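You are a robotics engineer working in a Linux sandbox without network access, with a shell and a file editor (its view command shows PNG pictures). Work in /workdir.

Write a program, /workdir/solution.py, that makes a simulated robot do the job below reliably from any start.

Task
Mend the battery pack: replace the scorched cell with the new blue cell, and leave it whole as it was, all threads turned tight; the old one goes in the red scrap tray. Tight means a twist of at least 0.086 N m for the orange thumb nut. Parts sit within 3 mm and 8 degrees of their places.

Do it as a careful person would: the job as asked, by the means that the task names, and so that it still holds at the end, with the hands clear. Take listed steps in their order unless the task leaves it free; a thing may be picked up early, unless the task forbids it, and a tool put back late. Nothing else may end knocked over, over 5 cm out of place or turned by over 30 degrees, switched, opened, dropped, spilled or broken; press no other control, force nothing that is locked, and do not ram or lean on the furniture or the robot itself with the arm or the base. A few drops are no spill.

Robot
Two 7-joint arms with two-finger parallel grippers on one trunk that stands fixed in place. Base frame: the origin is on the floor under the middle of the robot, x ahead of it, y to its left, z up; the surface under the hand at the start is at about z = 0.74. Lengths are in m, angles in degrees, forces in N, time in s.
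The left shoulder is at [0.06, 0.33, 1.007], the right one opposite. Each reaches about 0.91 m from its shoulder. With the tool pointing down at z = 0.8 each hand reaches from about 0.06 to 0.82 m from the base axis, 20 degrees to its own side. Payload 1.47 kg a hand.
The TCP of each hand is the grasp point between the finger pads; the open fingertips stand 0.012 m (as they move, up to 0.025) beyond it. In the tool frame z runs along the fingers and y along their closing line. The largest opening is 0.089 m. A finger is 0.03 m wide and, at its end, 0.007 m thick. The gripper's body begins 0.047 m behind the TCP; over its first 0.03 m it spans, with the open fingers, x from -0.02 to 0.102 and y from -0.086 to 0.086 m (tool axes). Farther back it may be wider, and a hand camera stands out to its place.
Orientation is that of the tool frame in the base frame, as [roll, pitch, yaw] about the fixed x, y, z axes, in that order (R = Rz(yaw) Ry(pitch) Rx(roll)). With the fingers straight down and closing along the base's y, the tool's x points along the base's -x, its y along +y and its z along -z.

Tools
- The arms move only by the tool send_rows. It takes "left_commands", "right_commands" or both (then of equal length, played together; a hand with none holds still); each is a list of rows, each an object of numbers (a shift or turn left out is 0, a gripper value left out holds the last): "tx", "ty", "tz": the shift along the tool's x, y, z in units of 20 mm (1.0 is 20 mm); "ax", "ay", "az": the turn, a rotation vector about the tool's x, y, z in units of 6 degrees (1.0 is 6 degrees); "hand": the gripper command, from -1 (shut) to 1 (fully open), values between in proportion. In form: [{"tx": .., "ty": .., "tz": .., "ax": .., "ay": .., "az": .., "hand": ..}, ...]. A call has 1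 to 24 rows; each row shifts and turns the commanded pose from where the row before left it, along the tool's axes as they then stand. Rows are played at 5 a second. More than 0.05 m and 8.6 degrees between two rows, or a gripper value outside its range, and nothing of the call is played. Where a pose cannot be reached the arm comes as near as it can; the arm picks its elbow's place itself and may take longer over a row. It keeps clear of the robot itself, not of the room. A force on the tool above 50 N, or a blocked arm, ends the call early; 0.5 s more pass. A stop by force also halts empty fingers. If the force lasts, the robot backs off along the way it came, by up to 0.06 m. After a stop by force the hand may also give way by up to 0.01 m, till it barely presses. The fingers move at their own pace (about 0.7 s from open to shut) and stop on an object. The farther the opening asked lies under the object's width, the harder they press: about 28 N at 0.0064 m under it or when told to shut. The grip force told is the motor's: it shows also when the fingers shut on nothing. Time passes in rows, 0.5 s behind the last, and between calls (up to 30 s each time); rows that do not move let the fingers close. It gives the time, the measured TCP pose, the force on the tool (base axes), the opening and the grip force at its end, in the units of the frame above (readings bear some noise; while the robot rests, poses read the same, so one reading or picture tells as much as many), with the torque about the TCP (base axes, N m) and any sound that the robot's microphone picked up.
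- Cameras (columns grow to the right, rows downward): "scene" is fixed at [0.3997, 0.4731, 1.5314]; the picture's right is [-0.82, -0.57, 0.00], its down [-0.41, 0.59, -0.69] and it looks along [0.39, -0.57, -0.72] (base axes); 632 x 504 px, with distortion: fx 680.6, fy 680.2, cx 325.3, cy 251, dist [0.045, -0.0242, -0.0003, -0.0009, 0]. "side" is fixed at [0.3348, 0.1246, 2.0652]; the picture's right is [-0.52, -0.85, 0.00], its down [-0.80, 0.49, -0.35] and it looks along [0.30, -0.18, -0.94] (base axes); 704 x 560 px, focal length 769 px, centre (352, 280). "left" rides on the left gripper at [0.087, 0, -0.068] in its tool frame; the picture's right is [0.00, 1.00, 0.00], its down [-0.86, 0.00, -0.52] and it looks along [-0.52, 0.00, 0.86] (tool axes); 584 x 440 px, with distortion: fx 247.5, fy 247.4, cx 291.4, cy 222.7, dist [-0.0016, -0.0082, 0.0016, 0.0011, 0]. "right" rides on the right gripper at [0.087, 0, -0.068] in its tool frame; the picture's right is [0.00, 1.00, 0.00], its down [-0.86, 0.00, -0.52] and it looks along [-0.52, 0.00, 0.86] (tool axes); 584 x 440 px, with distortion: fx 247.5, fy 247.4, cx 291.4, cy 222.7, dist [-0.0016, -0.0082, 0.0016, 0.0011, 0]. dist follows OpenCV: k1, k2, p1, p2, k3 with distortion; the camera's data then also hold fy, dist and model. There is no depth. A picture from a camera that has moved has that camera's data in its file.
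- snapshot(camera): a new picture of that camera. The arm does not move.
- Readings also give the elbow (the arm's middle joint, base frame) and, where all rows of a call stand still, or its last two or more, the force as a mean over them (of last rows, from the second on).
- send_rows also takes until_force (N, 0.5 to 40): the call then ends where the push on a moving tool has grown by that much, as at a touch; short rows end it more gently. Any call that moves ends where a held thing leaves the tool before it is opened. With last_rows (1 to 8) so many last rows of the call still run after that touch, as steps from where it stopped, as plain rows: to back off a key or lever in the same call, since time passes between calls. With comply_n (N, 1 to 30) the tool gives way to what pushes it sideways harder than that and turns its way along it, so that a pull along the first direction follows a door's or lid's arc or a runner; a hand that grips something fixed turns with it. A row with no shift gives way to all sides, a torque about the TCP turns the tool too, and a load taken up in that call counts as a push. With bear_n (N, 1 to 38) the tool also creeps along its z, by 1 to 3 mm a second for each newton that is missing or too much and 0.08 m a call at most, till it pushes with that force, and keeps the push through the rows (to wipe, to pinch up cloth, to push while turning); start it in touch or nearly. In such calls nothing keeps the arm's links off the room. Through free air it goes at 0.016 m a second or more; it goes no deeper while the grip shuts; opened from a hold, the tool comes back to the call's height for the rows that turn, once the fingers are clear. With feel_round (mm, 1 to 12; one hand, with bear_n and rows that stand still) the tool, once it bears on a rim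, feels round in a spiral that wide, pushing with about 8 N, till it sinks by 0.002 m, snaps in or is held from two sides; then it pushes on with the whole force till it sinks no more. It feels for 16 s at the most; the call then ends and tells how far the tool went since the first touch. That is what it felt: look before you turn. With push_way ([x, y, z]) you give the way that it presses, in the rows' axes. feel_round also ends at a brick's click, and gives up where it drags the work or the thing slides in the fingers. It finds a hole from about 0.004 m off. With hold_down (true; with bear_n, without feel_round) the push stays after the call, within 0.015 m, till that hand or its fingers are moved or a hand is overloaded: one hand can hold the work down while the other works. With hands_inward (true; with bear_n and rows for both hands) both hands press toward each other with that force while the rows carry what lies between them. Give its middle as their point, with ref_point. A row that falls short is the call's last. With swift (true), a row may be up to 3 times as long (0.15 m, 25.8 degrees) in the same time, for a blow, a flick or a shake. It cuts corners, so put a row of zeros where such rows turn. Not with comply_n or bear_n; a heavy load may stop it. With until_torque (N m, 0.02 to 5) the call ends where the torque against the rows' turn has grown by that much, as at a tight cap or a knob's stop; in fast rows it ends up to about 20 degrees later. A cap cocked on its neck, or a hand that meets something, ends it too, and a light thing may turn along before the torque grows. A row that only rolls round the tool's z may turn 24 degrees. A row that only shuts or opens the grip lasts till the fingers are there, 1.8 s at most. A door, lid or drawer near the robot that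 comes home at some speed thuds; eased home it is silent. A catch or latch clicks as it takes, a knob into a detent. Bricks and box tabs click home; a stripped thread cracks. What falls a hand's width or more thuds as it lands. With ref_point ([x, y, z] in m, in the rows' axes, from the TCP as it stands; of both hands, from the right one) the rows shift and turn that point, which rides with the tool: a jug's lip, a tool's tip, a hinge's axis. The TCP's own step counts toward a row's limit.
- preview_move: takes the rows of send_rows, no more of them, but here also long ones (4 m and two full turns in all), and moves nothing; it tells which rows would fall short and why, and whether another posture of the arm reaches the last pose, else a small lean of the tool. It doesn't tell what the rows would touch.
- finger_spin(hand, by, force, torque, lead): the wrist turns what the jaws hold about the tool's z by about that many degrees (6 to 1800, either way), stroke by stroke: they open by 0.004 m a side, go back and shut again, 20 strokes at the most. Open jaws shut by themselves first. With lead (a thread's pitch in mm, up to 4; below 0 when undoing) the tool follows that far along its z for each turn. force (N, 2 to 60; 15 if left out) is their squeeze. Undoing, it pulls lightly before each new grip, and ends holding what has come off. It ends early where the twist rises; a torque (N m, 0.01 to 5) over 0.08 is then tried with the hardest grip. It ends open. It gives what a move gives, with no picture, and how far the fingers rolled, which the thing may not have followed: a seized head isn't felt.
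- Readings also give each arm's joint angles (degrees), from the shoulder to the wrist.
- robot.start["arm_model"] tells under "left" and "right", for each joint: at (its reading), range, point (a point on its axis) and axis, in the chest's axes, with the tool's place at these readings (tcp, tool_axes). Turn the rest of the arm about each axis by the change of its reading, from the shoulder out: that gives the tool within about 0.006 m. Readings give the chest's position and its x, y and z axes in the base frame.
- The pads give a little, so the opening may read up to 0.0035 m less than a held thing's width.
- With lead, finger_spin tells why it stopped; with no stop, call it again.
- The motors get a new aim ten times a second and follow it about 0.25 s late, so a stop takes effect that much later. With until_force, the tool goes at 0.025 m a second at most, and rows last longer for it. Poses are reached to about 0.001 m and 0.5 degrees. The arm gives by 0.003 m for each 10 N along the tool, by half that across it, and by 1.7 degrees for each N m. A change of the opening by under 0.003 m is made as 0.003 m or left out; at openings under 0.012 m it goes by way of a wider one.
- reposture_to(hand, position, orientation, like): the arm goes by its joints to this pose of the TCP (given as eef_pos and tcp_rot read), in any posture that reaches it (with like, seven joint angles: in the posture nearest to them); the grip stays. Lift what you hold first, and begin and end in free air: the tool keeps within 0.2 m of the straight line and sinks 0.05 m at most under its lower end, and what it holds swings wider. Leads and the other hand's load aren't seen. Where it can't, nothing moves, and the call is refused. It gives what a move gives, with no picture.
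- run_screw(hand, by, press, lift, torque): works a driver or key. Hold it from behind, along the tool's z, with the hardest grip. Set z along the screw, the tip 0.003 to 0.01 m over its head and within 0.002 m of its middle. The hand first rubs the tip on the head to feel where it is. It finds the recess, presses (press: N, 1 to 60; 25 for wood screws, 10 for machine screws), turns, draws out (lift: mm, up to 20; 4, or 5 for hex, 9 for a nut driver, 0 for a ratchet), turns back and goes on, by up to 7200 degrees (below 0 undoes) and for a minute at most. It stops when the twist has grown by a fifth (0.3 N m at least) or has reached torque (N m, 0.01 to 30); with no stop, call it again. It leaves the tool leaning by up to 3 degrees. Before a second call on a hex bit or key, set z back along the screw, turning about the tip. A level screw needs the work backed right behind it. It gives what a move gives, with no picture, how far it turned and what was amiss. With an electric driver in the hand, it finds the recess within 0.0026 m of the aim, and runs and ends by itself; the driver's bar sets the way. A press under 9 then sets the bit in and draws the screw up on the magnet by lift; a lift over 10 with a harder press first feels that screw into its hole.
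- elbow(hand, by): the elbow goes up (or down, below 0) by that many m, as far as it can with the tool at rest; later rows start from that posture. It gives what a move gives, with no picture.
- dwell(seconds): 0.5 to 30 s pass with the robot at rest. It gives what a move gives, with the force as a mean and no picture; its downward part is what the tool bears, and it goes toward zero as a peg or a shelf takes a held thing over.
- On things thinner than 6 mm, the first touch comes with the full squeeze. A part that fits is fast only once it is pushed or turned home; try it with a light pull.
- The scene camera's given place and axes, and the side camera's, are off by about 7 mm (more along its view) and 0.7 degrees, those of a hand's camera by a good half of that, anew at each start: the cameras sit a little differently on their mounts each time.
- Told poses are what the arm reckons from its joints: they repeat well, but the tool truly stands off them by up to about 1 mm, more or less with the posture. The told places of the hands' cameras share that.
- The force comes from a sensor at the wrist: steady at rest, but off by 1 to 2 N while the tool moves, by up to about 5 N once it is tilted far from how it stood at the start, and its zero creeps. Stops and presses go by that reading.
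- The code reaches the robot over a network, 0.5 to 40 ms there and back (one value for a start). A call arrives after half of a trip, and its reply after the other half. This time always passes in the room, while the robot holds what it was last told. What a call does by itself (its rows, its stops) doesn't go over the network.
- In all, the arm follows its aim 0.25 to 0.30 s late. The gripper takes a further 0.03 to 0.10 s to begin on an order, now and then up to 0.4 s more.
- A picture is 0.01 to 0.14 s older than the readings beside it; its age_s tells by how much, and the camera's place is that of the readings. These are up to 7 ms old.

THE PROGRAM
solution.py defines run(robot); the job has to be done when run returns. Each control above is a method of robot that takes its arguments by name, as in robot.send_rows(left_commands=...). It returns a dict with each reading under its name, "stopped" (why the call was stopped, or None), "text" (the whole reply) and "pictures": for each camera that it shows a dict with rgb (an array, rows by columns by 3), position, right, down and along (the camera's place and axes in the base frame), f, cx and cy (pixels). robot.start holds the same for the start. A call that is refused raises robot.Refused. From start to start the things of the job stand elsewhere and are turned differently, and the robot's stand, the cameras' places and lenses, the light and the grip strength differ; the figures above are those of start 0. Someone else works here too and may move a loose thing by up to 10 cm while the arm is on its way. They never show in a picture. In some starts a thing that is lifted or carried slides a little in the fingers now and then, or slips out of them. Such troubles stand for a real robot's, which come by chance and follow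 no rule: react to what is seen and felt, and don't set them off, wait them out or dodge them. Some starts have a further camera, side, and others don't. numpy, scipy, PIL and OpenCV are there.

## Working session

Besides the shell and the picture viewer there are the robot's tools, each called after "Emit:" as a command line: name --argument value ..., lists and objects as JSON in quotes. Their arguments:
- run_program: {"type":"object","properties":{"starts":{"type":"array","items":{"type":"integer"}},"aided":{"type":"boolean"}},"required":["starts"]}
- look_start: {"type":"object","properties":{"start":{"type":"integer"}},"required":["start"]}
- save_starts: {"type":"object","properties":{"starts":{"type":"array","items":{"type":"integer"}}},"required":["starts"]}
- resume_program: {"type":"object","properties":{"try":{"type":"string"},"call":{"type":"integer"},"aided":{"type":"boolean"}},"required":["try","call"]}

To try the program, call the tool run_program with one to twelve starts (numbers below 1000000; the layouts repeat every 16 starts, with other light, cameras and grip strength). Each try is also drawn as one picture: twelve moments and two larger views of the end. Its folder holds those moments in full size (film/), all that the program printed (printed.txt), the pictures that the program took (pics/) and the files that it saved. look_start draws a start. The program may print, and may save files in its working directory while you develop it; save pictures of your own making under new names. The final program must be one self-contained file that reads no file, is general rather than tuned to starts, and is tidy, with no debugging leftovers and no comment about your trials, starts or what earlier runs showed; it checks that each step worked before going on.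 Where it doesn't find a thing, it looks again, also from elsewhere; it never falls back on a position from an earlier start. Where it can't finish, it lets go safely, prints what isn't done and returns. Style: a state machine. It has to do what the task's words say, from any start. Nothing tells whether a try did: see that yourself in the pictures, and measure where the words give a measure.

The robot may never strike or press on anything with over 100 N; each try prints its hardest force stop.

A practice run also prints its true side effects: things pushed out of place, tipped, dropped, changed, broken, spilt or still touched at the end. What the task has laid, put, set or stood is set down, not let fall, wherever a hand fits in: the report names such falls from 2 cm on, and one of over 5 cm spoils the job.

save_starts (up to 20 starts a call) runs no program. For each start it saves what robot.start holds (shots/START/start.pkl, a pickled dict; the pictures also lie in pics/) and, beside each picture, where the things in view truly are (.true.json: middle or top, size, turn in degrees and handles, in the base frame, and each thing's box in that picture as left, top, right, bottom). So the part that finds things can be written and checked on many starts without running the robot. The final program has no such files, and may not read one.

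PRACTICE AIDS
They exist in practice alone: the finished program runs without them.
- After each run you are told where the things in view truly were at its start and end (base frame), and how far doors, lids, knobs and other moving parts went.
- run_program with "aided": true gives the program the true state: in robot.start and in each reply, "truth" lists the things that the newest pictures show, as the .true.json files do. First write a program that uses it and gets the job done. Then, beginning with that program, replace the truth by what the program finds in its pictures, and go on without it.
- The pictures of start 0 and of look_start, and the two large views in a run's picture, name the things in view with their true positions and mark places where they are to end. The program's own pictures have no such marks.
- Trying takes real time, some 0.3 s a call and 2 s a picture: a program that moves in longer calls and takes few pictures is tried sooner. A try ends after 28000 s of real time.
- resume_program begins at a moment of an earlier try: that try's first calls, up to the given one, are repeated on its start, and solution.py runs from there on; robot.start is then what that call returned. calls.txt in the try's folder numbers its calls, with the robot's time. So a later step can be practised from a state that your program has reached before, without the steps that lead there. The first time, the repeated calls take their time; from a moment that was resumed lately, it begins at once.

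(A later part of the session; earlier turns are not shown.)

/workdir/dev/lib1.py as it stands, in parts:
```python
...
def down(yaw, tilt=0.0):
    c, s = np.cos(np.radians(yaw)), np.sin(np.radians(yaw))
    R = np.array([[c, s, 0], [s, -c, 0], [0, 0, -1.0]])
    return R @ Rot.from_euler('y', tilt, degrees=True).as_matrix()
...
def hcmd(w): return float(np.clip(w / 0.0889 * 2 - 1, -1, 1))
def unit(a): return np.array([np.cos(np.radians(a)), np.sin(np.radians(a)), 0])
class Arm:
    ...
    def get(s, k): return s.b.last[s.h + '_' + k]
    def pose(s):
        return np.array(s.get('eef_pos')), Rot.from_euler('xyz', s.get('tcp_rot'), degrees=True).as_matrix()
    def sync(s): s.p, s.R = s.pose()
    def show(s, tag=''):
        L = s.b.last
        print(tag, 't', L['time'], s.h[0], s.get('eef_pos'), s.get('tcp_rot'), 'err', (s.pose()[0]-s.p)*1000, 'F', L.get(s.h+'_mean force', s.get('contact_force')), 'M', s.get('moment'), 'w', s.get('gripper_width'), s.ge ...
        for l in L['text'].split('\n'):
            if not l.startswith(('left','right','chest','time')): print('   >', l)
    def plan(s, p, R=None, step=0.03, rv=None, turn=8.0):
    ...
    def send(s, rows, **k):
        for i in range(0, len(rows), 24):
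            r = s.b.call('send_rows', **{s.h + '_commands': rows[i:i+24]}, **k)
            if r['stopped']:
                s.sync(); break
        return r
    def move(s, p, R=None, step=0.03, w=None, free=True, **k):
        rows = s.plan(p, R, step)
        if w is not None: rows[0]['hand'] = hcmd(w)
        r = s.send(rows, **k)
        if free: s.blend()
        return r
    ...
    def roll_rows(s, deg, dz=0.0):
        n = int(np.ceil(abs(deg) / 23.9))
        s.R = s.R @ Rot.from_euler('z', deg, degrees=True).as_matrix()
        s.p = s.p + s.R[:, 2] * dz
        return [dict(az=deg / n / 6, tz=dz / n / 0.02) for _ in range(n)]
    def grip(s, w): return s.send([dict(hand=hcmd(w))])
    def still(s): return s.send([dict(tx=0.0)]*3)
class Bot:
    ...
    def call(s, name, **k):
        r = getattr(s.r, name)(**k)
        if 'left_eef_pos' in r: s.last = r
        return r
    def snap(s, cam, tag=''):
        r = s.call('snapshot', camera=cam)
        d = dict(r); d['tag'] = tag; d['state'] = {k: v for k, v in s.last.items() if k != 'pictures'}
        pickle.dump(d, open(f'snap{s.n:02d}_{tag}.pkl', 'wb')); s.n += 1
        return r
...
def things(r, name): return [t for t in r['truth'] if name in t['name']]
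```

View /workdir/tmp/m.png

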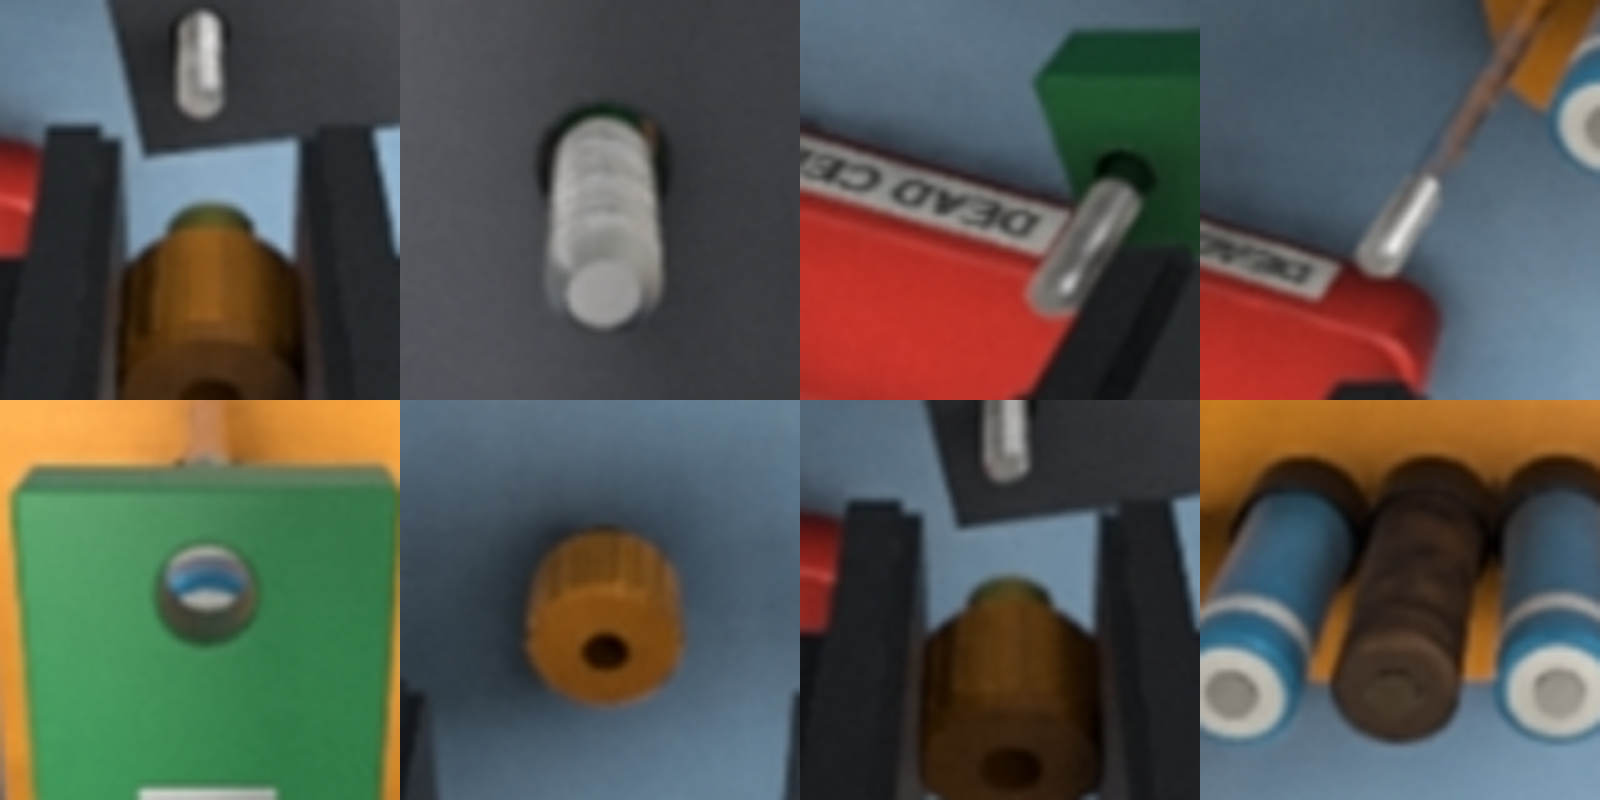

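```bash
cd /workdir; cat > dev/e7.py <<'E'
def run(robot):
    b = Bot(robot); a = b.R
    def T(*n): return [(t['centre'],t['yaw'],t['tilt']) for k in n for t in things(b.last,k) if 'centre' in t and t['centre'][0]>0.45 and t['centre'][1]<0]
    n = np.array([0.5145,-0.127,0]); R=a.R.copy()
    def trial(name, offs, **k):
        for dx,dy in offs:
            a.sync()
            a.move([a.p[0],a.p[1],0.884], step=0.004)
            H=np.array(T('holder')[0][0]); n=H+[-0.0004,-0.067,0]
            a.move([n[0]+dx/1000,n[1]+dy/1000,0.880], R)
            p0=a.pose()[0]; t0=b.last['time']
            r=a.send([dict(tx=0.0)]*k.get('n',10), **{x:y for x,y in k.items() if x!='n'})
            p1=a.pose()[0]
            print(name,(dx,dy),'off',((p0-n)*1000)[:2].round(1),'->',((p1-n)*1000)[:2].round(1),'z',p1[2], a.get('tcp_rot'), a.get('contact_force'), 'w',a.get('gripper_width'), 'dt %.1f'%(b.last['time']-t0), T('nut','holder'), [l for l in r['text'].split('\n') if not l.startswith(('left','right','chest','time'))])
    offs=[(0,0),(1,0),(0,-1.2),(2,0)]
    trial('bear', offs, bear_n=5, n=15)
    trial('comply', offs, bear_n=4, comply_n=1, n=15)
    trial('feel', offs, bear_n=5, feel_round=3, n=3)
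E
cat dev/lib1.py dev/e7.py > solution.py
```

```text
(no output)
```

Emit:
resume_program --try "runs/008_start7" --call 305 --aided true

```text
start 7: the program ran to its end; ended at 604 s after 36 calls; force stops 0; side effects: bp nut1 is still touched; picture: runs/009_start7/film.png
truly, at the start (base frame, m): cell holder middle [0.516, -0.059, 0.795], turned -91.0 degrees; blue cell middle [0.568, 0.15, 0.776], turned 28.0 degrees; pack cover middle [0.516, -0.059, 0.796], turned -91.0 degrees; orange thumb nut middle [0.517, 0.008, 0.846], turned -91.0 degrees; orange thumb nut middle [0.515, -0.126, 0.846], turned -91.0 degrees; red scrap tray top [0.62, -0.245, 0.744], turned -113.0 degrees; pack parts tray middle [0.609, 0.222, 0.748], turned -90.0 degrees; red scrap tray middle [0.62, -0.245, 0.752], turned -113.0 degrees
truly, at the end (base frame, m): cell holder middle [0.508, -0.12, 0.796], turned -90.0 degrees; blue cell middle [0.508, -0.074, 0.788], turned -90.0 degrees; blue cell middle [0.508, -0.097, 0.788], turned -90.0 degrees; blue cell middle [0.508, -0.12, 0.789], turned -90.0 degrees; blue cell middle [0.568, 0.15, 0.776], turned 28.0 degrees; blue cell middle [0.508, -0.165, 0.789], turned -90.0 degrees; contact board middle [0.509, -0.119, 0.826], turned -90.0 degrees; pack cover middle [0.509, -0.119, 0.796], turned -90.0 degrees; orange thumb nut middle [0.42, -0.111, 0.75], turned -179.0 degrees; orange thumb nut middle [0.508, -0.187, 0.851], turned -130.0 degrees; scorched cell middle [0.508, -0.142, 0.789], turned -90.0 degrees; red scrap tray top [0.62, -0.245, 0.744], turned -113.0 degrees; red scrap tray middle [0.62, -0.245, 0.752], turned -113.0 degrees; orange workshop t-shirt middle [0.609, -0.538, 0.776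], its own corners (two of the hem, then the upper outer ends) [[0.614, -0.458, 0.742], [0.632, -0.534, 0.741], [0.511, -0.555, 0.741], [0.682, -0.478, 0.743]], the middle of its top edge [0.557, -0.629, 0.742], 17% lying open; battery pack leaflet middle [0.858, -0.015, 0.873], turned -95.0 degrees; pack parts tray middle [0.609, 0.222, 0.748], turned -90.0 degrees
ff [-0.  -1.2] -> [ 0.4 -0.7] z 0.8662 [-180.0, 0.0, 170.3] [-2.0, -0.7, 6.5] w 0.0172 dt 3.6 [([0.515, -0.131, 0.851], -118.0, 0), ([0.515, -0.064, 0.795], -90.0, 0)] []
bear (2, 0) off [1.5 0.4] -> [1.  0.5] z 0.8751 [-179.9, -0.2, 170.3] [-2.7, -0.2, 4.3] w 0.0172 dt 3.6 [([0.516, -0.133, 0.86], -118.0, 1), ([0.515, -0.066, 0.795], -90.0, 0)] []
comply (0, 0) off [-0.6  0.9] -> [-0.1  0.3] z 0.866 [180.0, 0.0, 170.3] [0.4, -0.1, 3.4] w 0.0172 dt 3.6 [([0.515, -0.133, 0.851], -118.0, 0), ([0.515, -0.066, 0.795], -90.0, 0)] []
comply (1, 0) off [ 0.8 -1. ] -> [ 0.4 -0.2] z 0.8662 [179.9, 0.0, 169.7] [0.0, 1.0, 3.8] w 0.0172 dt 3.6 [([0.514, -0.136, 0.851], -118.0, 0), ([0.514, -0.069, 0.795], -90.0, 0)] []
comply (0, -1.2) off [-0.2 -1.2] -> [ 0.1 -0.2] z 0.8662 [179.7, -0.4, 170.2] [-1.8, -0.4, 4.8] w 0.0172 dt 3.6 [([0.514, -0.139, 0.851], -118.0, 0), ([0.514, -0.072, 0.795], -90.0, 0)] []
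comply (2, 0) off [2.4 0.6] -> [0.9 0.3] z 0.8663 [-179.9, -0.1, 170.3] [-2.1, -0.6, 4.9] w 0.0172 dt 3.5 [([0.514, -0.142, 0.851], -118.0, 0), ([0.514, -0.075, 0.795], -90.0, 0)] []
feel (0, 0) off [-0.3  0. ] -> [-3.1 -7.5] z 0.8654 [179.8, -0.1, 169.5] [-0.1, 3.1, 3.3] w 0.0172 dt 13.8 [([0.509, -0.151, 0.851], -127.0, 0), ([0.507, -0.084, 0.795], -88.0, 0)] ['the right tool went since the first touch: [-0.0034, -0.0079, -0.0011]']
feel (1, 0) off [ 1.7 -0.3] -> [ 0.  -3.9] z 0.8711 [179.9, -0.2, 170.2] [-0.5, 0.9, -5.4] w 0.0176 dt 5.1 [([0.507, -0.164, 0.855], -128.0, 2), ([0.507, -0.099, 0.798], -89.0, 2)] ['the right tool went since the first touch: [-0.0016, -0.0034, -0.0078]', 'stopped in row 3 (right hand): it sank and bears again, or is held from two sides; the commanded pose is now the measured one']
feel (0, -1.2) off [ 0.5 -0.9] -> [ 1.6 -4. ] z 0.8699 [179.7, 0.3, 170.5] [-0.6, -0.2, -4.3] w 0.0176 dt 5.9 [([0.508, -0.175, 0.853], -127.0, 1), ([0.507, -0.109, 0.797], -90.0, 1)] ['the right tool went since the first touch: [0.0006, -0.0019, -0.0086]', 'stopped in row 3 (right hand): it sank and bears again, or is held from two sides; the commanded pose is now the measured one']
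feel (2, 0) off [ 2.3 -0.1] -> [ 1.1 -5.2] z 0.8695 [179.5, -0.6, 169.4] [0.0, 0.8, -4.1] w 0.0172 dt 6.8 [([0.508, -0.187, 0.851], -130.0, 0), ([0.508, -0.12, 0.796], -90.0, 0)] ['the right tool went since the first touch: [-0.0018, -0.0036, -0.0091]', 'stopped in row 3 (right hand): it sank and bears again, or is held from two sides; the commanded pose is now the measured one']
```

```bash
cd /workdir; head -3 runs/009*/printed.txt | cut -c1-220; sed -n '306,322p' runs/009*/calls.txt | tr '\n' ';'; cat > dev/e8.py <<'E'
def run(robot):
    b = Bot(robot); a = b.R
    def T(*n): return [(t['centre'],t['yaw'],t['tilt']) for k in n for t in things(b.last,k) if 'centre' in t and t['centre'][0]>0.45 and t['centre'][1]<0]
    a.sync(); a.show(); print(T('nut','holder'))
    c = a.p.copy(); R0 = down(170)
    for i in range(14):
        r=a.send(a.roll_rows(240, 0.0008*240/360), until_torque=0.05); a.show('turn'); print(T('nut','holder'))
        if r['stopped']: break
        a.sync()
        a.send([dict(hand=hcmd(0.028))]+a.roll_rows(-240)); a.sync()
        a.send(a.plan([c[0],c[1],max(0.8632,c[2]-(i+1)*0.00053)],R0)+[dict(hand=hcmd(0.014))]); a.show('grip')
    for i in range(16):
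        a.send(a.roll_rows(3)+[dict(tx=0.0)]*2); print(a.get('tcp_rot')[2], a.get('moment'), a.get('mean force'), T('nut','holder'), [l for l in b.last['text'].split('\n') if not l.startswith(('left','right','chest','time'))])
    print(b.last['text'])
E
cat dev/lib1.py dev/e8.py > solution.py
```

```text
bear (0, 0) off [ 0.1 -0.4] -> [-0.1  0. ] z 0.8663 [-179.8, -0.2, 170.3] [-3.7, -2.5, 5.2] w 0.0172 dt 3.6 [([0.515, -0.127, 0.851], -118.0, 0), ([0.515, -0.06, 0.796], -90.0, 0)] []
bear (1, 0) off [ 0.7 -0.2] -> [0.3 0.2] z 0.8661 [-179.9, -0.1, 170.3] [-2.7, -1.3, 6.7] w 0.0172 dt 3.5 [([0.515, -0.129, 0.851], -118.0, 0), ([0.515, -0.062, 0.795], -90.0, 0)] []
bear (0, -1.2) off [-0.  -1.2] -> [ 0.4 -0.7] z 0.8662 [-180.0, 0.0, 170.3] [-2.0, -0.7, 6.5] w 0.0172 dt 3.6 [([0.515, -0.131, 0.851], -118.0, 0), ([0.515, -0.064, 0.795], -90.0, 0)] []
306 518.0 s send_rows;307 518.8 s send_rows;308 522.4 s send_rows;309 523.9 s send_rows;310 524.7 s send_rows;311 528.2 s send_rows;312 529.8 s send_rows;313 530.5 s send_rows;314 534.1 s send_rows;315 535.7 s send_rows;316 536.5 s send_rows;317 540.1 s send_rows;318 541.3 s send_rows;319 542.0 s send_rows;320 545.6 s send_rows;321 547.1 s send_rows;322 547.9 s send_rows;
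```

Emit:
resume_program --try "runs/009_start7" --call 320 --aided true

```text
start 7: the program ran to its end; ended at 637 s after 44 calls; force stops 0; side effects: bp nut1 is still touched; picture: runs/010_start7/film.png
truly, at the start (base frame, m): cell holder middle [0.516, -0.059, 0.795], turned -91.0 degrees; blue cell middle [0.568, 0.15, 0.776], turned 28.0 degrees; pack cover middle [0.516, -0.059, 0.796], turned -91.0 degrees; orange thumb nut middle [0.517, 0.008, 0.846], turned -91.0 degrees; orange thumb nut middle [0.515, -0.126, 0.846], turned -91.0 degrees; red scrap tray top [0.62, -0.245, 0.744], turned -113.0 degrees; pack parts tray middle [0.609, 0.222, 0.748], turned -90.0 degrees; red scrap tray middle [0.62, -0.245, 0.752], turned -113.0 degrees
truly, at the end (base frame, m): cell holder middle [0.515, -0.066, 0.795], turned -91.0 degrees; blue cell middle [0.568, 0.15, 0.776], turned 28.0 degrees; pack cover middle [0.515, -0.065, 0.796], turned -91.0 degrees; orange thumb nut middle [0.42, -0.111, 0.75], turned -179.0 degrees; orange thumb nut middle [0.513, -0.133, 0.846], turned -143.0 degrees; red scrap tray middle [0.62, -0.245, 0.752], turned -113.0 degrees; battery pack leaflet middle [0.858, -0.015, 0.873], turned -95.0 degrees; pack parts tray middle [0.609, 0.222, 0.748], turned -90.0 degrees; orange workshop t-shirt middle [0.609, -0.538, 0.776], its own corners (two of the hem, then the upper outer ends) [[0.614, -0.458, 0.742], [0.632, -0.534, 0.741], [0.511, -0.555, 0.741], [0.682, -0.478, 0.743]], the middle of its top edge [0.557, -0.629, 0.742], 17% lying open
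-91.0, 0)] []
148.8 [-0.05, -0.04, 0.05] [-0.79, 0.4, 0.16] [([0.513, -0.133, 0.846], -134.0, 0), ([0.515, -0.066, 0.795], -91.0, 0)] []
146.2 [-0.03, -0.04, 0.02] [-0.23, 0.52, 0.23] [([0.513, -0.133, 0.846], -136.0, 0), ([0.515, -0.066, 0.795], -91.0, 0)] []
143.1 [-0.04, -0.04, 0.02] [-0.16, 0.35, 0.19] [([0.513, -0.133, 0.846], -138.0, 0), ([0.515, -0.066, 0.795], -91.0, 0)] []
140.0 [-0.13, -0.07, 0.04] [-2.22, -1.55, 1.0] [([0.513, -0.133, 0.846], -139.0, 0), ([0.515, -0.066, 0.795], -91.0, 0)] []
137.1 [-0.06, -0.19, 0.03] [-0.68, -0.57, 0.07] [([0.513, -0.133, 0.846], -141.0, 0), ([0.515, -0.066, 0.795], -91.0, 0)] []
134.1 [0.0, -0.05, 0.05] [-0.16, -0.39, 0.36] [([0.513, -0.133, 0.846], -142.0, 0), ([0.515, -0.066, 0.795], -91.0, 0)] []
130.9 [-0.12, 0.02, 0.05] [-2.53, -1.6, 1.04] [([0.513, -0.133, 0.846], -142.0, 0), ([0.515, -0.066, 0.795], -91.0, 0)] []
128.1 [-0.08, -0.07, 0.03] [-0.41, -1.45, 0.44] [([0.513, -0.133, 0.846], -142.0, 0), ([0.515, -0.066, 0.795], -91.0, 0)] []
124.9 [-0.06, -0.04, 0.07] [-2.13, -2.42, 0.66] [([0.513, -0.133, 0.846], -143.0, 0), ([0.515, -0.066, 0.795], -91.0, 0)] []
122.1 [-0.05, -0.07, 0.05] [-2.47, -2.52, 0.73] [([0.513, -0.133, 0.846], -143.0, 0), ([0.515, -0.066, 0.795], -91.0, 0)] []
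119.2 [-0.01, -0.06, 0.05] [-2.49, -3.63, 1.1] [([0.513, -0.133, 0.846], -143.0, 0), ([0.515, -0.066, 0.796], -91.0, 0)] []
116.0 [-0.14, -0.07, 0.03] [-2.22, -3.16, 0.94] [([0.513, -0.133, 0.846], -143.0, 0), ([0.515, -0.066, 0.796], -91.0, 0)] []
113.1 [-0.13, 0.0, 0.08] [-1.9, -2.36, 0.93] [([0.513, -0.133, 0.846], -143.0, 0), ([0.515, -0.066, 0.795], -91.0, 0)] []
time: 637.0
left_eef_pos: [0.3498, 0.3003, 1.0499]
left_tcp_rot: [180.0, 0.0, -179.9]
left_contact_force: [0.6, 0.3, 0.5]
left_mean force: [0.46, 0.37, 0.56]
left_moment: [-0.06, 0.09, 0.0]
left_gripper_width: 0.0888
left_grip_force: 0.1
left_joint angles: [49.3, -44.8, -29.8, 134.8, -20.5, 86.2, -151.2]
left_elbow: [-0.034, 0.4788, 1.247]
right_eef_pos: [0.5141, -0.1347, 0.8618]
right_tcp_rot: [-179.6, -0.2, 113.1]
right_contact_force: [-2.1, -2.3, 1.3]
right_mean force: [-1.9, -2.36, 0.93]
right_moment: [-0.13, 0.0, 0.08]
right_gripper_width: 0.0172
right_grip_force: 10.7
right_joint angles: [134.5, -44.9, -99.9, 116.2, -49.7, 65.3, -55.8]
right_elbow: [0.2459, -0.446, 1.2077]
right joints allow a turn about the tool's z of: [250.0, -130.0]
chest position: [-0.0002, -0.0001, 1.0069]
chest axes: [[1.0, 0.0, 0.0001], [0.0, 1.0, 0.0001], [-0.0001, -0.0001, 1.0]]
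```

```bash
cd /workdir; grep -v "^left\|^chest" runs/010*/printed.txt | cut -c1-190 | head -64
```

```text
 t 545.6 r [0.5144, -0.1329, 0.8662] [-180.0, 0.0, 170.3] err [0. 0. 0.] F [-0.22, -0.14, 1.54] M [-0.03, -0.07, -0.01] w 0.0172 13.5 q7 -109.4 
[([0.515, -0.133, 0.851], -118.0, 0), ([0.515, -0.066, 0.795], -90.0, 0)]
turn t 548.7 r [0.5147, -0.1331, 0.8655] [-179.9, 0.1, -70.5] err [ 0.3    -0.2    -0.1667] F [0.4, -0.5, 4.7] M [-0.08, -0.02, 0.0] w 0.0172 13.1 q7 107.2 
[([0.515, -0.133, 0.85], 3.0, 0), ([0.515, -0.066, 0.795], -90.0, 0)]
grip t 553.5 r [0.5137, -0.1327, 0.865] [-179.7, 0.2, 170.0] err [-0.7   0.2  -0.67] F [-0.4, 0.4, 0.0] M [-0.1, -0.05, 0.0] w 0.0172 11.2 q7 -107.8 
turn t 556.6 r [0.514, -0.1338, 0.8651] [179.6, -0.3, -70.7] err [-0.4    -0.9    -0.0367] F [-0.9, -1.7, 0.0] M [-0.12, -0.09, -0.01] w 0.0172 10.2 q7 107.7 
[([0.513, -0.133, 0.85], 122.0, 0), ([0.514, -0.066, 0.796], -91.0, 0)]
grip t 561.0 r [0.5145, -0.133, 0.8648] [-179.6, 0.0, 169.8] err [ 0.1  -0.1  -0.34] F [-0.1, -0.1, -0.1] M [-0.09, 0.0, -0.01] w 0.0172 10.8 q7 -107.8 
turn t 565.3 r [0.5143, -0.1325, 0.8643] [179.8, 0.0, -70.3] err [-0.1     0.4    -0.3067] F [0.1, 1.4, -1.6] M [-0.09, -0.04, -0.02] w 0.0172 10.7 q7 107.3 
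[([0.514, -0.133, 0.849], -118.0, 0), ([0.515, -0.066, 0.796], -90.0, 0)]
grip t 570.5 r [0.5139, -0.1329, 0.864] [-179.9, 0.4, 170.2] err [-0.5   0.   -0.61] F [-2.7, -0.5, 0.7] M [-0.11, 0.0, -0.01] w 0.0172 10.8 q7 -107.9 
turn t 574.1 r [0.5143, -0.1345, 0.8637] [-179.8, -0.2, -70.1] err [-0.1    -1.6    -0.3767] F [0.1, -2.9, 0.0] M [-0.13, 0.0, -0.01] w 0.0172 10.8 q7 107.6 
[([0.514, -0.134, 0.849], 3.0, 0), ([0.515, -0.067, 0.796], -91.0, 0)]
grip t 578.5 r [0.5144, -0.1333, 0.8638] [180.0, 0.1, 169.8] err [ 0.   -0.4  -0.28] F [0.2, 0.1, 0.0] M [-0.01, 0.02, 0.01] w 0.0172 10.9 q7 -107.8 
turn t 581.2 r [0.5139, -0.1328, 0.8633] [-179.9, -0.1, -70.2] err [-0.5     0.1    -0.2467] F [0.0, 3.2, -0.2] M [0.0, 0.03, 0.0] w 0.0172 11.1 q7 107.5 
[([0.514, -0.133, 0.848], 123.0, 0), ([0.515, -0.066, 0.796], -91.0, 0)]
grip t 586.5 r [0.5139, -0.1334, 0.8621] [-179.8, 0.1, 169.9] err [-0.5  -0.5  -1.45] F [-0.1, 0.8, 0.1] M [-0.09, -0.04, 0.0] w 0.0172 10.7 q7 -107.7 
turn t 590.0 r [0.5143, -0.1335, 0.8623] [-179.9, -0.2, -70.2] err [-0.1    -0.6    -0.7167] F [-0.7, 0.1, -0.1] M [-0.01, 0.0, -0.01] w 0.0172 10.7 q7 107.5 
[([0.514, -0.133, 0.848], -117.0, 0), ([0.515, -0.067, 0.796], -91.0, 0)]
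grip t 595.1 r [0.5144, -0.1334, 0.8626] [179.9, 0.0, 170.5] err [ 0.  -0.5 -0.6] F [0.3, -1.8, -0.1] M [-0.09, -0.07, -0.02] w 0.0172 11.1 q7 -108.4 
turn t 598.3 r [0.5137, -0.1333, 0.8624] [179.8, -0.1, -69.9] err [-0.7    -0.4    -0.2667] F [-0.1, -1.3, 0.2] M [-0.03, -0.11, -0.03] w 0.0172 10.6 q7 107.7 
[([0.513, -0.133, 0.847], 4.0, 0), ([0.515, -0.066, 0.796], -91.0, 0)]
grip t 602.6 r [0.515, -0.1335, 0.8627] [-179.5, 0.0, 169.9] err [ 0.6 -0.6 -0.5] F [-0.2, 0.3, 0.2] M [-0.11, -0.04, -0.01] w 0.0172 10.3 q7 -107.9 
turn t 605.8 r [0.5149, -0.1322, 0.8621] [179.7, -0.1, -70.4] err [ 0.5     0.7    -0.5667] F [-0.2, 2.6, -0.2] M [-0.03, -0.12, 0.0] w 0.0172 11.0 q7 107.8 
[([0.515, -0.133, 0.846], 124.0, 0), ([0.515, -0.066, 0.795], -90.0, 0)]
grip t 610.1 r [0.5138, -0.1333, 0.8633] [-179.8, 0.1, 169.8] err [-0.6 -0.4  0.1] F [-0.4, 0.7, -0.2] M [-0.09, -0.07, -0.01] w 0.0176 11.0 q7 -107.5 
turn t 613.3 r [0.5138, -0.1347, 0.8626] [179.5, -0.1, -70.8] err [-0.6    -1.8    -0.0667] F [-1.0, -2.6, 1.2] M [-0.1, -0.01, 0.03] w 0.0176 10.9 q7 107.7 
[([0.513, -0.134, 0.846], -116.0, 0), ([0.515, -0.067, 0.795], -91.0, 0)]
grip t 617.6 r [0.5148, -0.1338, 0.8619] [-180.0, -0.3, 170.1] err [ 0.4 -0.9 -1.3] F [-0.9, -2.2, 0.2] M [-0.05, -0.06, -0.03] w 0.0172 10.9 q7 -108.2 
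turn t 618.5 r [0.5144, -0.1335, 0.8619] [-180.0, -0.5, 160.8] err [0. 0. 0.] F [-1.9, 0.5, 0.4] M [-0.13, -0.05, -0.04] w 0.0172 11.1 q7 -99.6 stopped in row 2 (right hand): the torque grew
   > stopped in row 2 (right hand): the torque grew by the amount asked; the commanded pose is now the measured one
[([0.513, -0.133, 0.846], -123.0, 0), ([0.515, -0.066, 0.795], -91.0, 0)]
158.1 [-0.12, -0.04, 0.01] [-1.64, 2.54, -0.35] [([0.513, -0.133, 0.846], -125.0, 0), ([0.515, -0.066, 0.796], -91.0, 0)] []
155.1 [-0.03, 0.0, 0.02] [-2.0, 3.02, -0.12] [([0.513, -0.133, 0.846], -128.0, 0), ([0.515, -0.066, 0.795], -91.0, 0)] []
152.0 [-0.08, -0.03, 0.0] [-1.09, 0.98, -0.02] [([0.513, -0.133, 0.846], -131.0, 0), ([0.515, -0.066, 0.795], -91.0, 0)] []
148.8 [-0.05, -0.04, 0.05] [-0.79, 0.4, 0.16] [([0.513, -0.133, 0.846], -134.0, 0), ([0.515, -0.066, 0.795], -91.0, 0)] []
146.2 [-0.03, -0.04, 0.02] [-0.23, 0.52, 0.23] [([0.513, -0.133, 0.846], -136.0, 0), ([0.515, -0.066, 0.795], -91.0, 0)] []
143.1 [-0.04, -0.04, 0.02] [-0.16, 0.35, 0.19] [([0.513, -0.133, 0.846], -138.0, 0), ([0.515, -0.066, 0.795], -91.0, 0)] []
140.0 [-0.13, -0.07, 0.04] [-2.22, -1.55, 1.0] [([0.513, -0.133, 0.846], -139.0, 0), ([0.515, -0.066, 0.795], -91.0, 0)] []
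137.1 [-0.06, -0.19, 0.03] [-0.68, -0.57, 0.07] [([0.513, -0.133, 0.846], -141.0, 0), ([0.515, -0.066, 0.795], -91.0, 0)] []
134.1 [0.0, -0.05, 0.05] [-0.16, -0.39, 0.36] [([0.513, -0.133, 0.846], -142.0, 0), ([0.515, -0.066, 0.795], -91.0, 0)] []
130.9 [-0.12, 0.02, 0.05] [-2.53, -1.6, 1.04] [([0.513, -0.133, 0.846], -142.0, 0), ([0.515, -0.066, 0.795], -91.0, 0)] []
128.1 [-0.08, -0.07, 0.03] [-0.41, -1.45, 0.44] [([0.513, -0.133, 0.846], -142.0, 0), ([0.515, -0.066, 0.795], -91.0, 0)] []
124.9 [-0.06, -0.04, 0.07] [-2.13, -2.42, 0.66] [([0.513, -0.133, 0.846], -143.0, 0), ([0.515, -0.066, 0.795], -91.0, 0)] []
122.1 [-0.05, -0.07, 0.05] [-2.47, -2.52, 0.73] [([0.513, -0.133, 0.846], -143.0, 0), ([0.515, -0.066, 0.795], -91.0, 0)] []
119.2 [-0.01, -0.06, 0.05] [-2.49, -3.63, 1.1] [([0.513, -0.133, 0.846], -143.0, 0), ([0.515, -0.066, 0.796], -91.0, 0)] []
116.0 [-0.14, -0.07, 0.03] [-2.22, -3.16, 0.94] [([0.513, -0.133, 0.846], -143.0, 0), ([0.515, -0.066, 0.796], -91.0, 0)] []
113.1 [-0.13, 0.0, 0.08] [-1.9, -2.36, 0.93] [([0.513, -0.133, 0.846], -143.0, 0), ([0.515, -0.066, 0.795], -91.0, 0)] []
time: 637.0
right_eef_pos: [0.5141, -0.1347, 0.8618]
right_tcp_rot: [-179.6, -0.2, 113.1]
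right_contact_force: [-2.1, -2.3, 1.3]
right_mean force: [-1.9, -2.36, 0.93]
right_moment: [-0.13, 0.0, 0.08]
right_gripper_width: 0.0172
right_grip_force: 10.7
right_joint angles: [134.5, -44.9, -99.9, 116.2, -49.7, 65.3, -55.8]
right_elbow: [0.2459, -0.446, 1.2077]
right joints allow a turn about the tool's z of: [250.0, -130.0]
```

```bash
cd /workdir; cat > dev/e9.py <<'E'
def run(robot):
    b = Bot(robot); a = b.R
    def T(*n): return [(t['centre'],t['yaw'],t['tilt']) for k in n for t in things(b.last,k) if 'centre' in t and t['centre'][0]>0.45 and t['centre'][1]<0]
    a.sync(); a.grip(0.028); a.sync(); a.move([0.5135,-0.133,0.863], down(150)); a.still(); a.show()
    a.grip(0.0); a.show()
    for i in range(30):
        a.send(a.roll_rows(4)+[dict(tx=0.0)]*2); print(a.get('tcp_rot')[2], a.get('moment'), a.get('mean force'), a.get('grip_force'), T('nut','holder'), *[l for l in b.last['text'].split('\n') if not l.startswith(('left','right','chest','time'))])
    a.grip(0.028); a.still(); a.show()
    r=b.call('finger_spin', hand='right', by=90, force=60, torque=0.2); a.show(); print(T('nut','holder'))
E
cat dev/lib1.py dev/e9.py > solution.py
```

```text
(no output)
```

Emit:
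resume_program --try "runs/010_start7" --call 364 --aided true

```text
start 7: the program ran to its end; ended at 691 s after 37 calls; force stops 0; side effects: none; picture: runs/011_start7/film.png
truly, at the start (base frame, m): cell holder middle [0.516, -0.059, 0.795], turned -91.0 degrees; blue cell middle [0.568, 0.15, 0.776], turned 28.0 degrees; pack cover middle [0.516, -0.059, 0.796], turned -91.0 degrees; orange thumb nut middle [0.517, 0.008, 0.846], turned -91.0 degrees; orange thumb nut middle [0.515, -0.126, 0.846], turned -91.0 degrees; red scrap tray top [0.62, -0.245, 0.744], turned -113.0 degrees; pack parts tray middle [0.609, 0.222, 0.748], turned -90.0 degrees; red scrap tray middle [0.62, -0.245, 0.752], turned -113.0 degrees
truly, at the end (base frame, m): cell holder middle [0.514, -0.066, 0.795], turned -92.0 degrees; blue cell middle [0.568, 0.15, 0.776], turned 28.0 degrees; pack cover middle [0.515, -0.065, 0.796], turned -92.0 degrees; orange thumb nut middle [0.42, -0.111, 0.75], turned -179.0 degrees; orange thumb nut middle [0.512, -0.133, 0.846], turned -166.0 degrees; red scrap tray top [0.62, -0.245, 0.744], turned -113.0 degrees; red scrap tray middle [0.62, -0.245, 0.752], turned -113.0 degrees; battery pack leaflet middle [0.858, -0.015, 0.873], turned -95.0 degrees; pack parts tray middle [0.609, 0.222, 0.748], turned -90.0 degrees; orange workshop t-shirt middle [0.609, -0.538, 0.776], its own corners (two of the hem, then the upper outer ends) [[0.614, -0.458, 0.742], [0.632, -0.534, 0.741], [0.511, -0.555, 0.741], [0.682, -0.478, 0.743]], the middle of its top edge [0.557, -0.629, 0.742], 17% lying open
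0.1, 0.12] [-0.36, 0.52, 0.2] 28.5 [([0.513, -0.133, 0.846], -161.0, 0), ([0.515, -0.066, 0.795], -91.0, 0)]
85.9 [-0.02, -0.06, 0.07] [-0.5, 0.73, 0.11] 27.4 [([0.513, -0.133, 0.846], -161.0, 0), ([0.515, -0.066, 0.795], -91.0, 0)]
82.0 [-0.07, -0.02, 0.07] [-0.43, 0.68, 0.37] 28.1 [([0.513, -0.133, 0.846], -161.0, 0), ([0.515, -0.066, 0.795], -91.0, 0)]
78.0 [-0.02, -0.03, 0.07] [-0.58, 0.52, 0.39] 27.7 [([0.513, -0.133, 0.846], -162.0, 0), ([0.515, -0.066, 0.795], -91.0, 0)]
73.9 [-0.02, 0.05, 0.09] [-0.23, 0.4, 0.31] 28.2 [([0.513, -0.133, 0.846], -162.0, 0), ([0.515, -0.066, 0.795], -91.0, 0)]
69.8 [-0.15, -0.11, 0.07] [0.15, 0.74, 0.23] 28.3 [([0.513, -0.133, 0.846], -163.0, 0), ([0.515, -0.066, 0.796], -91.0, 0)]
66.0 [0.04, -0.1, 0.05] [-0.59, 0.79, 0.45] 28.0 [([0.513, -0.133, 0.846], -163.0, 0), ([0.515, -0.066, 0.795], -92.0, 0)]
61.9 [-0.07, -0.15, 0.11] [-0.71, 0.33, 0.32] 28.2 [([0.513, -0.133, 0.846], -164.0, 0), ([0.515, -0.066, 0.795], -92.0, 0)]
57.9 [-0.06, -0.08, 0.06] [-0.04, 0.62, 0.24] 27.6 [([0.513, -0.133, 0.846], -164.0, 0), ([0.515, -0.066, 0.795], -92.0, 0)]
53.8 [-0.12, -0.11, 0.1] [-0.45, 0.59, 0.1] 28.0 [([0.513, -0.133, 0.846], -164.0, 0), ([0.515, -0.066, 0.795], -92.0, 0)]
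50.0 [-0.02, -0.08, 0.08] [-0.05, 0.54, 0.49] 28.2 [([0.513, -0.133, 0.846], -164.0, 0), ([0.515, -0.066, 0.795], -92.0, 0)]
46.1 [0.08, -0.02, 0.05] [0.3, 0.45, 0.09] 28.2 [([0.513, -0.133, 0.846], -165.0, 0), ([0.515, -0.066, 0.795], -92.0, 0)]
42.0 [0.0, -0.06, 0.09] [-0.61, 0.24, 0.37] 28.2 [([0.512, -0.133, 0.846], -166.0, 0), ([0.514, -0.066, 0.795], -92.0, 0)]
37.9 [-0.22, -0.17, 0.03] [-0.37, 0.47, 0.05] 27.5 [([0.512, -0.133, 0.846], -166.0, 0), ([0.514, -0.066, 0.795], -92.0, 0)]
33.9 [-0.12, -0.16, 0.07] [-0.52, 0.53, 0.24] 28.0 [([0.512, -0.133, 0.846], -166.0, 0), ([0.514, -0.066, 0.795], -92.0, 0)]
30.0 [-0.11, -0.1, 0.05] [-0.14, 0.41, 0.27] 27.9 [([0.512, -0.133, 0.846], -166.0, 0), ([0.514, -0.066, 0.795], -92.0, 0)]
 t 678.7 r [0.5132, -0.1323, 0.8632] [-179.9, -0.2, 30.0] err [-0.26  0.42  0.  ] F [-0.77, 0.5, 0.18] M [-0.04, -0.11, -0.02] w 0.0284 0.1 q7 18.3 
 t 691.5 r [0.5133, -0.1324, 0.8631] [179.9, -0.2, 23.4] err [-0.16  0.32 -0.1 ] F [-0.54, 0.45, 0.37] M [-0.06, -0.07, -0.01] w 0.0264 0.1 q7 24.6 the twist at the wrist rose to the torque asked for
   > fingers rolled: 1.0
   > strokes: 2
   > stopped: the twist at the wrist rose to the torque asked for
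[([0.512, -0.133, 0.846], -166.0, 0), ([0.514, -0.066, 0.795], -92.0, 0)]
```

```bash
cd /workdir; ls runs dev; head -18 runs/011*/printed.txt | cut -c1-170; tail -5 runs/011*/calls.txt
```

```text
dev:
e1.py
e2.py
e3.py
e4.py
e5.py
e6.py
e7.py
e8.py
e9.py
lib0.py
lib1.py
mont.py

runs:
002_start7
003_start1
004_start1
005_start7
006_start7
007_start7
008_start7
009_start7
010_start7
011_start7
 t 640.7 r [0.5133, -0.1323, 0.8635] [179.9, -0.2, 149.8] err [-0.16  0.42  0.3 ] F [-0.42, 0.5, 0.18] M [-0.08, -0.07, -0.02] w 0.0276 0.0 q7 -89.1 
 t 641.7 r [0.5131, -0.1328, 0.8635] [-180.0, -0.2, 149.8] err [-0.36 -0.08  0.3 ] F [-0.94, -0.56, 0.52] M [-0.12, -0.03, -0.01] w 0.0176 27.2 q7 -89.1 
146.0 [-0.1, -0.02, 0.07] [-0.25, 0.03, -0.19] 27.5 [([0.513, -0.133, 0.846], -147.0, 0), ([0.515, -0.066, 0.795], -91.0, 0)]
141.8 [-0.05, -0.02, 0.07] [-0.18, 0.17, 0.15] 28.1 [([0.513, -0.133, 0.846], -151.0, 0), ([0.515, -0.066, 0.795], -91.0, 0)]
138.2 [0.07, -0.07, 0.0] [-0.24, 0.31, 0.28] 27.7 [([0.513, -0.133, 0.846], -152.0, 0), ([0.515, -0.066, 0.795], -91.0, 0)]
134.0 [0.04, -0.14, 0.05] [-0.47, 0.74, 0.51] 27.8 [([0.513, -0.133, 0.846], -152.0, 0), ([0.515, -0.066, 0.795], -91.0, 0)]
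130.0 [-0.16, -0.06, 0.05] [-0.52, 0.97, 0.23] 28.4 [([0.513, -0.133, 0.846], -152.0, 0), ([0.515, -0.066, 0.795], -91.0, 0)]
125.9 [-0.13, -0.18, 0.07] [-0.34, 0.39, 0.44] 27.9 [([0.513, -0.133, 0.846], -154.0, 0), ([0.515, -0.066, 0.795], -91.0, 0)]
121.9 [-0.17, -0.03, 0.1] [-0.43, 0.84, 0.51] 27.9 [([0.513, -0.133, 0.846], -156.0, 0), ([0.515, -0.066, 0.795], -91.0, 0)]
118.0 [0.0, -0.13, 0.11] [-0.32, 0.82, 0.41] 28.2 [([0.513, -0.133, 0.846], -158.0, 0), ([0.515, -0.066, 0.795], -91.0, 0)]
114.1 [-0.08, -0.12, 0.13] [-0.22, 0.37, 0.46] 28.2 [([0.513, -0.133, 0.846], -158.0, 0), ([0.515, -0.066, 0.795], -91.0, 0)]
110.2 [-0.11, -0.07, 0.08] [-0.41, 0.84, 0.12] 27.8 [([0.513, -0.133, 0.846], -159.0, 0), ([0.515, -0.066, 0.795], -91.0, 0)]
106.0 [-0.12, 0.0, 0.09] [-0.12, 0.87, 0.22] 27.4 [([0.513, -0.133, 0.846], -159.0, 0), ([0.515, -0.066, 0.795], -91.0, 0)]
101.9 [-0.09, -0.13, 0.09] [-0.41, 0.77, 0.18] 27.9 [([0.513, -0.133, 0.846], -159.0, 0), ([0.515, -0.066, 0.795], -91.0, 0)]
98.1 [-0.03, -0.08, 0.08] [-0.39, 0.73, 0.11] 27.6 [([0.513, -0.133, 0.846], -160.0, 0), ([0.515, -0.066, 0.795], -91.0, 0)]
94.2 [-0.06, 0.02, 0.17] [-1.04, 1.57, 0.37] 27.5 [([0.513, -0.133, 0.846], -160.0, 0), ([0.515, -0.066, 0.795], -91.0, 0)]
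90.0 [-0.09, -0.1, 0.12] [-0.36, 0.52, 0.2] 28.5 [([0.513, -0.133, 0.846], -161.0, 0), ([0.515, -0.066, 0.795], -91.0, 0)]
85.9 [-0.02, -0.06, 0.07] [-0.5, 0.73, 0.11] 27.4 [([0.513, -0.133, 0.846], -161.0, 0), ([0.515, -0.066, 0.795], -91.0, 0)]
397 675.4 s send_rows
398 676.5 s send_rows
399 677.5 s send_rows
400 678.7 s send_rows
401 691.5 s finger_spin
```

```bash
cd /workdir; cat > dev/e10.py <<'E'
def run(robot):
    b = Bot(robot); a = b.R
    H = things(robot.start,'holder')[0]
    c = np.array(H['centre']); yaw = H['yaw']; u = unit(yaw)
    def T(): return [(t['centre'][:2],t['yaw']) for k in ('nut','holder') for t in things(b.last,k)]
    def ex(): return ' '.join(l[:60] for l in b.last['text'].split('\n') if not l.startswith(('left','right','chest','time')))
    b.L.move([0.35,0.3,1.05])
    n = c + 0.067*u
    a.move([n[0], n[1], 0.92], down(160), w=0.03); b.snap('right')
    for thr,rate in [(0.04,3),(0.06,3),(0.08,3),(0.10,3),(0.12,3),(0.15,3),(0.2,3),(0.3,3),(0.3,8)]:
        a.sync(); a.move([n[0], n[1], 0.863], down(160), step=0.01); a.still(); m0=a.get('moment')
        a.grip(0.0); m1=a.get('moment')
        r=a.send([dict(az=rate/6)]*12, until_torque=thr)
        print(thr, rate, 'turned %.1f'%(160-a.get('tcp_rot')[2]), m0[2], m1[2], a.get('moment'), a.get('grip_force'), T(), ex())
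        ms=[]
        for i in range(4):
            b.call('dwell',seconds=0.5); ms.append(a.get('moment')[2])
        print('      ',ms, T())
        a.grip(0.028)
E
cat dev/lib1.py dev/e10.py > solution.py
```

```text
(no output)
```

Emit:
run_program --starts '[7]' --aided true

```text
start 7: the program ran to its end; ended at 94 s after 84 calls; force stops 0; side effects: none; picture: runs/012_start7/film.png
truly, at the start (base frame, m): cell holder middle [0.516, -0.059, 0.795], turned -91.0 degrees; blue cell middle [0.568, 0.15, 0.776], turned 28.0 degrees; pack cover middle [0.516, -0.059, 0.796], turned -91.0 degrees; orange thumb nut middle [0.517, 0.008, 0.846], turned -91.0 degrees; orange thumb nut middle [0.515, -0.126, 0.846], turned -91.0 degrees; red scrap tray top [0.62, -0.245, 0.744], turned -113.0 degrees; pack parts tray middle [0.609, 0.222, 0.748], turned -90.0 degrees; red scrap tray middle [0.62, -0.245, 0.752], turned -113.0 degrees
truly, at the end (base frame, m): cell holder middle [0.516, -0.059, 0.795], turned -91.0 degrees; blue cell middle [0.568, 0.15, 0.776], turned 28.0 degrees; pack cover middle [0.516, -0.059, 0.796], turned -91.0 degrees; orange thumb nut middle [0.517, 0.008, 0.846], turned -91.0 degrees; orange thumb nut middle [0.514, -0.126, 0.846], turned -127.0 degrees; red scrap tray top [0.62, -0.245, 0.744], turned -113.0 degrees; red scrap tray middle [0.62, -0.245, 0.752], turned -113.0 degrees; battery pack leaflet middle [0.858, -0.015, 0.873], turned -95.0 degrees; pack parts tray middle [0.609, 0.222, 0.748], turned -90.0 degrees; orange workshop t-shirt middle [0.609, -0.538, 0.776], its own corners (two of the hem, then the upper outer ends) [[0.614, -0.458, 0.742], [0.632, -0.534, 0.741], [0.511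, -0.555, 0.741], [0.682, -0.478, 0.743]], the middle of its top edge [0.557, -0.629, 0.742], 17% lying open
pped in row 3 (right hand): the torque grew by the amount
       [-0.01, 0.03, 0.04, -0.02] [([0.517, 0.008], -91.0), ([0.515, -0.126], -94.0), ([0.516, -0.059], -91.0)]
0.06 3 turned 0.5 0.0 -0.04 [-0.09, -0.04, -0.04] 27.7 [([0.517, 0.008], -91.0), ([0.515, -0.126], -94.0), ([0.516, -0.059], -91.0)] stopped in row 2 (right hand): the torque grew by the amount
       [0.01, 0.0, 0.0, 0.04] [([0.517, 0.008], -91.0), ([0.515, -0.126], -94.0), ([0.516, -0.059], -91.0)]
0.08 3 turned 2.5 -0.01 0.01 [-0.01, -0.03, -0.06] 28.0 [([0.517, 0.008], -91.0), ([0.515, -0.126], -97.0), ([0.516, -0.059], -91.0)] stopped in row 3 (right hand): the torque grew by the amount
       [-0.03, 0.04, 0.01, 0.0] [([0.517, 0.008], -91.0), ([0.515, -0.126], -97.0), ([0.516, -0.059], -91.0)]
0.1 3 turned 2.7 -0.01 -0.02 [-0.07, 0.03, -0.06] 27.7 [([0.517, 0.008], -91.0), ([0.515, -0.126], -100.0), ([0.516, -0.059], -91.0)] stopped in row 3 (right hand): the torque grew by the amount
       [-0.02, -0.02, -0.02, -0.02] [([0.517, 0.008], -91.0), ([0.515, -0.126], -100.0), ([0.516, -0.059], -91.0)]
0.12 3 turned 3.8 -0.01 0.0 [-0.03, -0.02, -0.05] 27.7 [([0.517, 0.008], -91.0), ([0.515, -0.126], -103.0), ([0.516, -0.059], -91.0)] stopped in row 3 (right hand): the torque grew by the amount
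       [-0.02, -0.02, -0.01, -0.01] [([0.517, 0.008], -91.0), ([0.515, -0.126], -103.0), ([0.516, -0.059], -91.0)]
0.15 3 turned 7.1 0.0 -0.02 [-0.13, 0.09, -0.08] 27.8 [([0.517, 0.008], -91.0), ([0.515, -0.126], -110.0), ([0.516, -0.059], -91.0)] stopped in row 3 (right hand): the torque grew by the amount
       [-0.02, -0.02, -0.02, -0.02] [([0.517, 0.008], -91.0), ([0.515, -0.126], -110.0), ([0.516, -0.059], -91.0)]
0.2 3 turned 6.2 -0.01 -0.01 [-0.09, 0.03, -0.08] 27.7 [([0.517, 0.008], -91.0), ([0.515, -0.126], -115.0), ([0.516, -0.059], -91.0)] stopped in row 3 (right hand): the torque grew by the amount
       [-0.01, 0.0, 0.02, 0.01] [([0.517, 0.008], -91.0), ([0.515, -0.126], -114.0), ([0.516, -0.059], -91.0)]
0.3 3 turned 36.0 0.0 0.0 [0.09, 0.06, 0.13] 28.4 [([0.517, 0.008], -91.0), ([0.514, -0.126], -123.0), ([0.516, -0.059], -91.0)] 
       [0.05, 0.04, 0.02, 0.04] [([0.517, 0.008], -91.0), ([0.514, -0.126], -123.0), ([0.516, -0.059], -91.0)]
0.3 8 turned 95.7 -0.01 -0.01 [-0.06, -0.03, 0.15] 27.4 [([0.517, 0.008], -91.0), ([0.514, -0.126], -127.0), ([0.516, -0.059], -91.0)] 
       [0.1, 0.07, 0.08, -0.01] [([0.517, 0.008], -91.0), ([0.514, -0.126], -127.0), ([0.516, -0.059], -91.0)]
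```

Emit:
save_starts --starts '[16,17,18,19,20,21,22,23,24,25,26,27,28,29,30,31,32,33,34,35]'

```text
shots/16: start.pkl, pics/000_scene.true.json, pics/000_right.true.json, pics/000_left.true.json, pics/000_side.true.json
shots/17: start.pkl, pics/000_scene.true.json, pics/000_right.true.json, pics/000_left.true.json, pics/000_side.true.json
shots/18: start.pkl, pics/000_scene.true.json, pics/000_right.true.json, pics/000_left.true.json, pics/000_side.true.json
shots/19: start.pkl, pics/000_scene.true.json, pics/000_right.true.json, pics/000_left.true.json, pics/000_side.true.json
shots/20: start.pkl, pics/000_scene.true.json, pics/000_right.true.json, pics/000_left.true.json, pics/000_side.true.json
shots/21: start.pkl, pics/000_scene.true.json, pics/000_right.true.json, pics/000_left.true.json, pics/000_side.true.json
shots/22: start.pkl, pics/000_scene.true.json, pics/000_right.true.json, pics/000_left.true.json, pics/000_side.true.json
shots/23: start.pkl, pics/000_scene.true.json, pics/000_right.true.json, pics/000_left.true.json, pics/000_side.true.json
shots/24: start.pkl, pics/000_scene.true.json, pics/000_right.true.json, pics/000_left.true.json, pics/000_side.true.json
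shots/25: start.pkl, pics/000_scene.true.json, pics/000_right.true.json, pics/000_left.true.json, pics/000_side.true.json
shots/26: start.pkl, pics/000_scene.true.json, pics/000_right.true.json, pics/000_left.true.json, pics/000_side.true.json
shots/27: start.pkl, pics/000_scene.true.json, pics/000_right.true.json, pics/000_left.true.json, pics/000_side.true.json
shots/28: start.pkl, pics/000_scene.true.json, pics/000_right.true.json, pics/000_left.true.json, pics/000_side.true.json
shots/29: start.pkl, pics/000_scene.true.json, pics/000_right.true.json, pics/000_left.true.json, pics/000_side.true.json
shots/30: start.pkl, pics/000_scene.true.json, pics/000_right.true.json, pics/000_left.true.json, pics/000_side.true.json
shots/31: start.pkl, pics/000_scene.true.json, pics/000_right.true.json, pics/000_left.true.json, pics/000_side.true.json
shots/32: start.pkl, pics/000_scene.true.json, pics/000_right.true.json, pics/000_left.true.json, pics/000_side.true.json
shots/33: start.pkl, pics/000_scene.true.json, pics/000_right.true.json, pics/000_left.true.json, pics/000_side.true.json
shots/34: start.pkl, pics/000_scene.true.json, pics/000_right.true.json, pics/000_left.true.json, pics/000_side.true.json
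shots/35: start.pkl, pics/000_scene.true.json, pics/000_right.true.json, pics/000_left.true.json, pics/000_side.true.json
```

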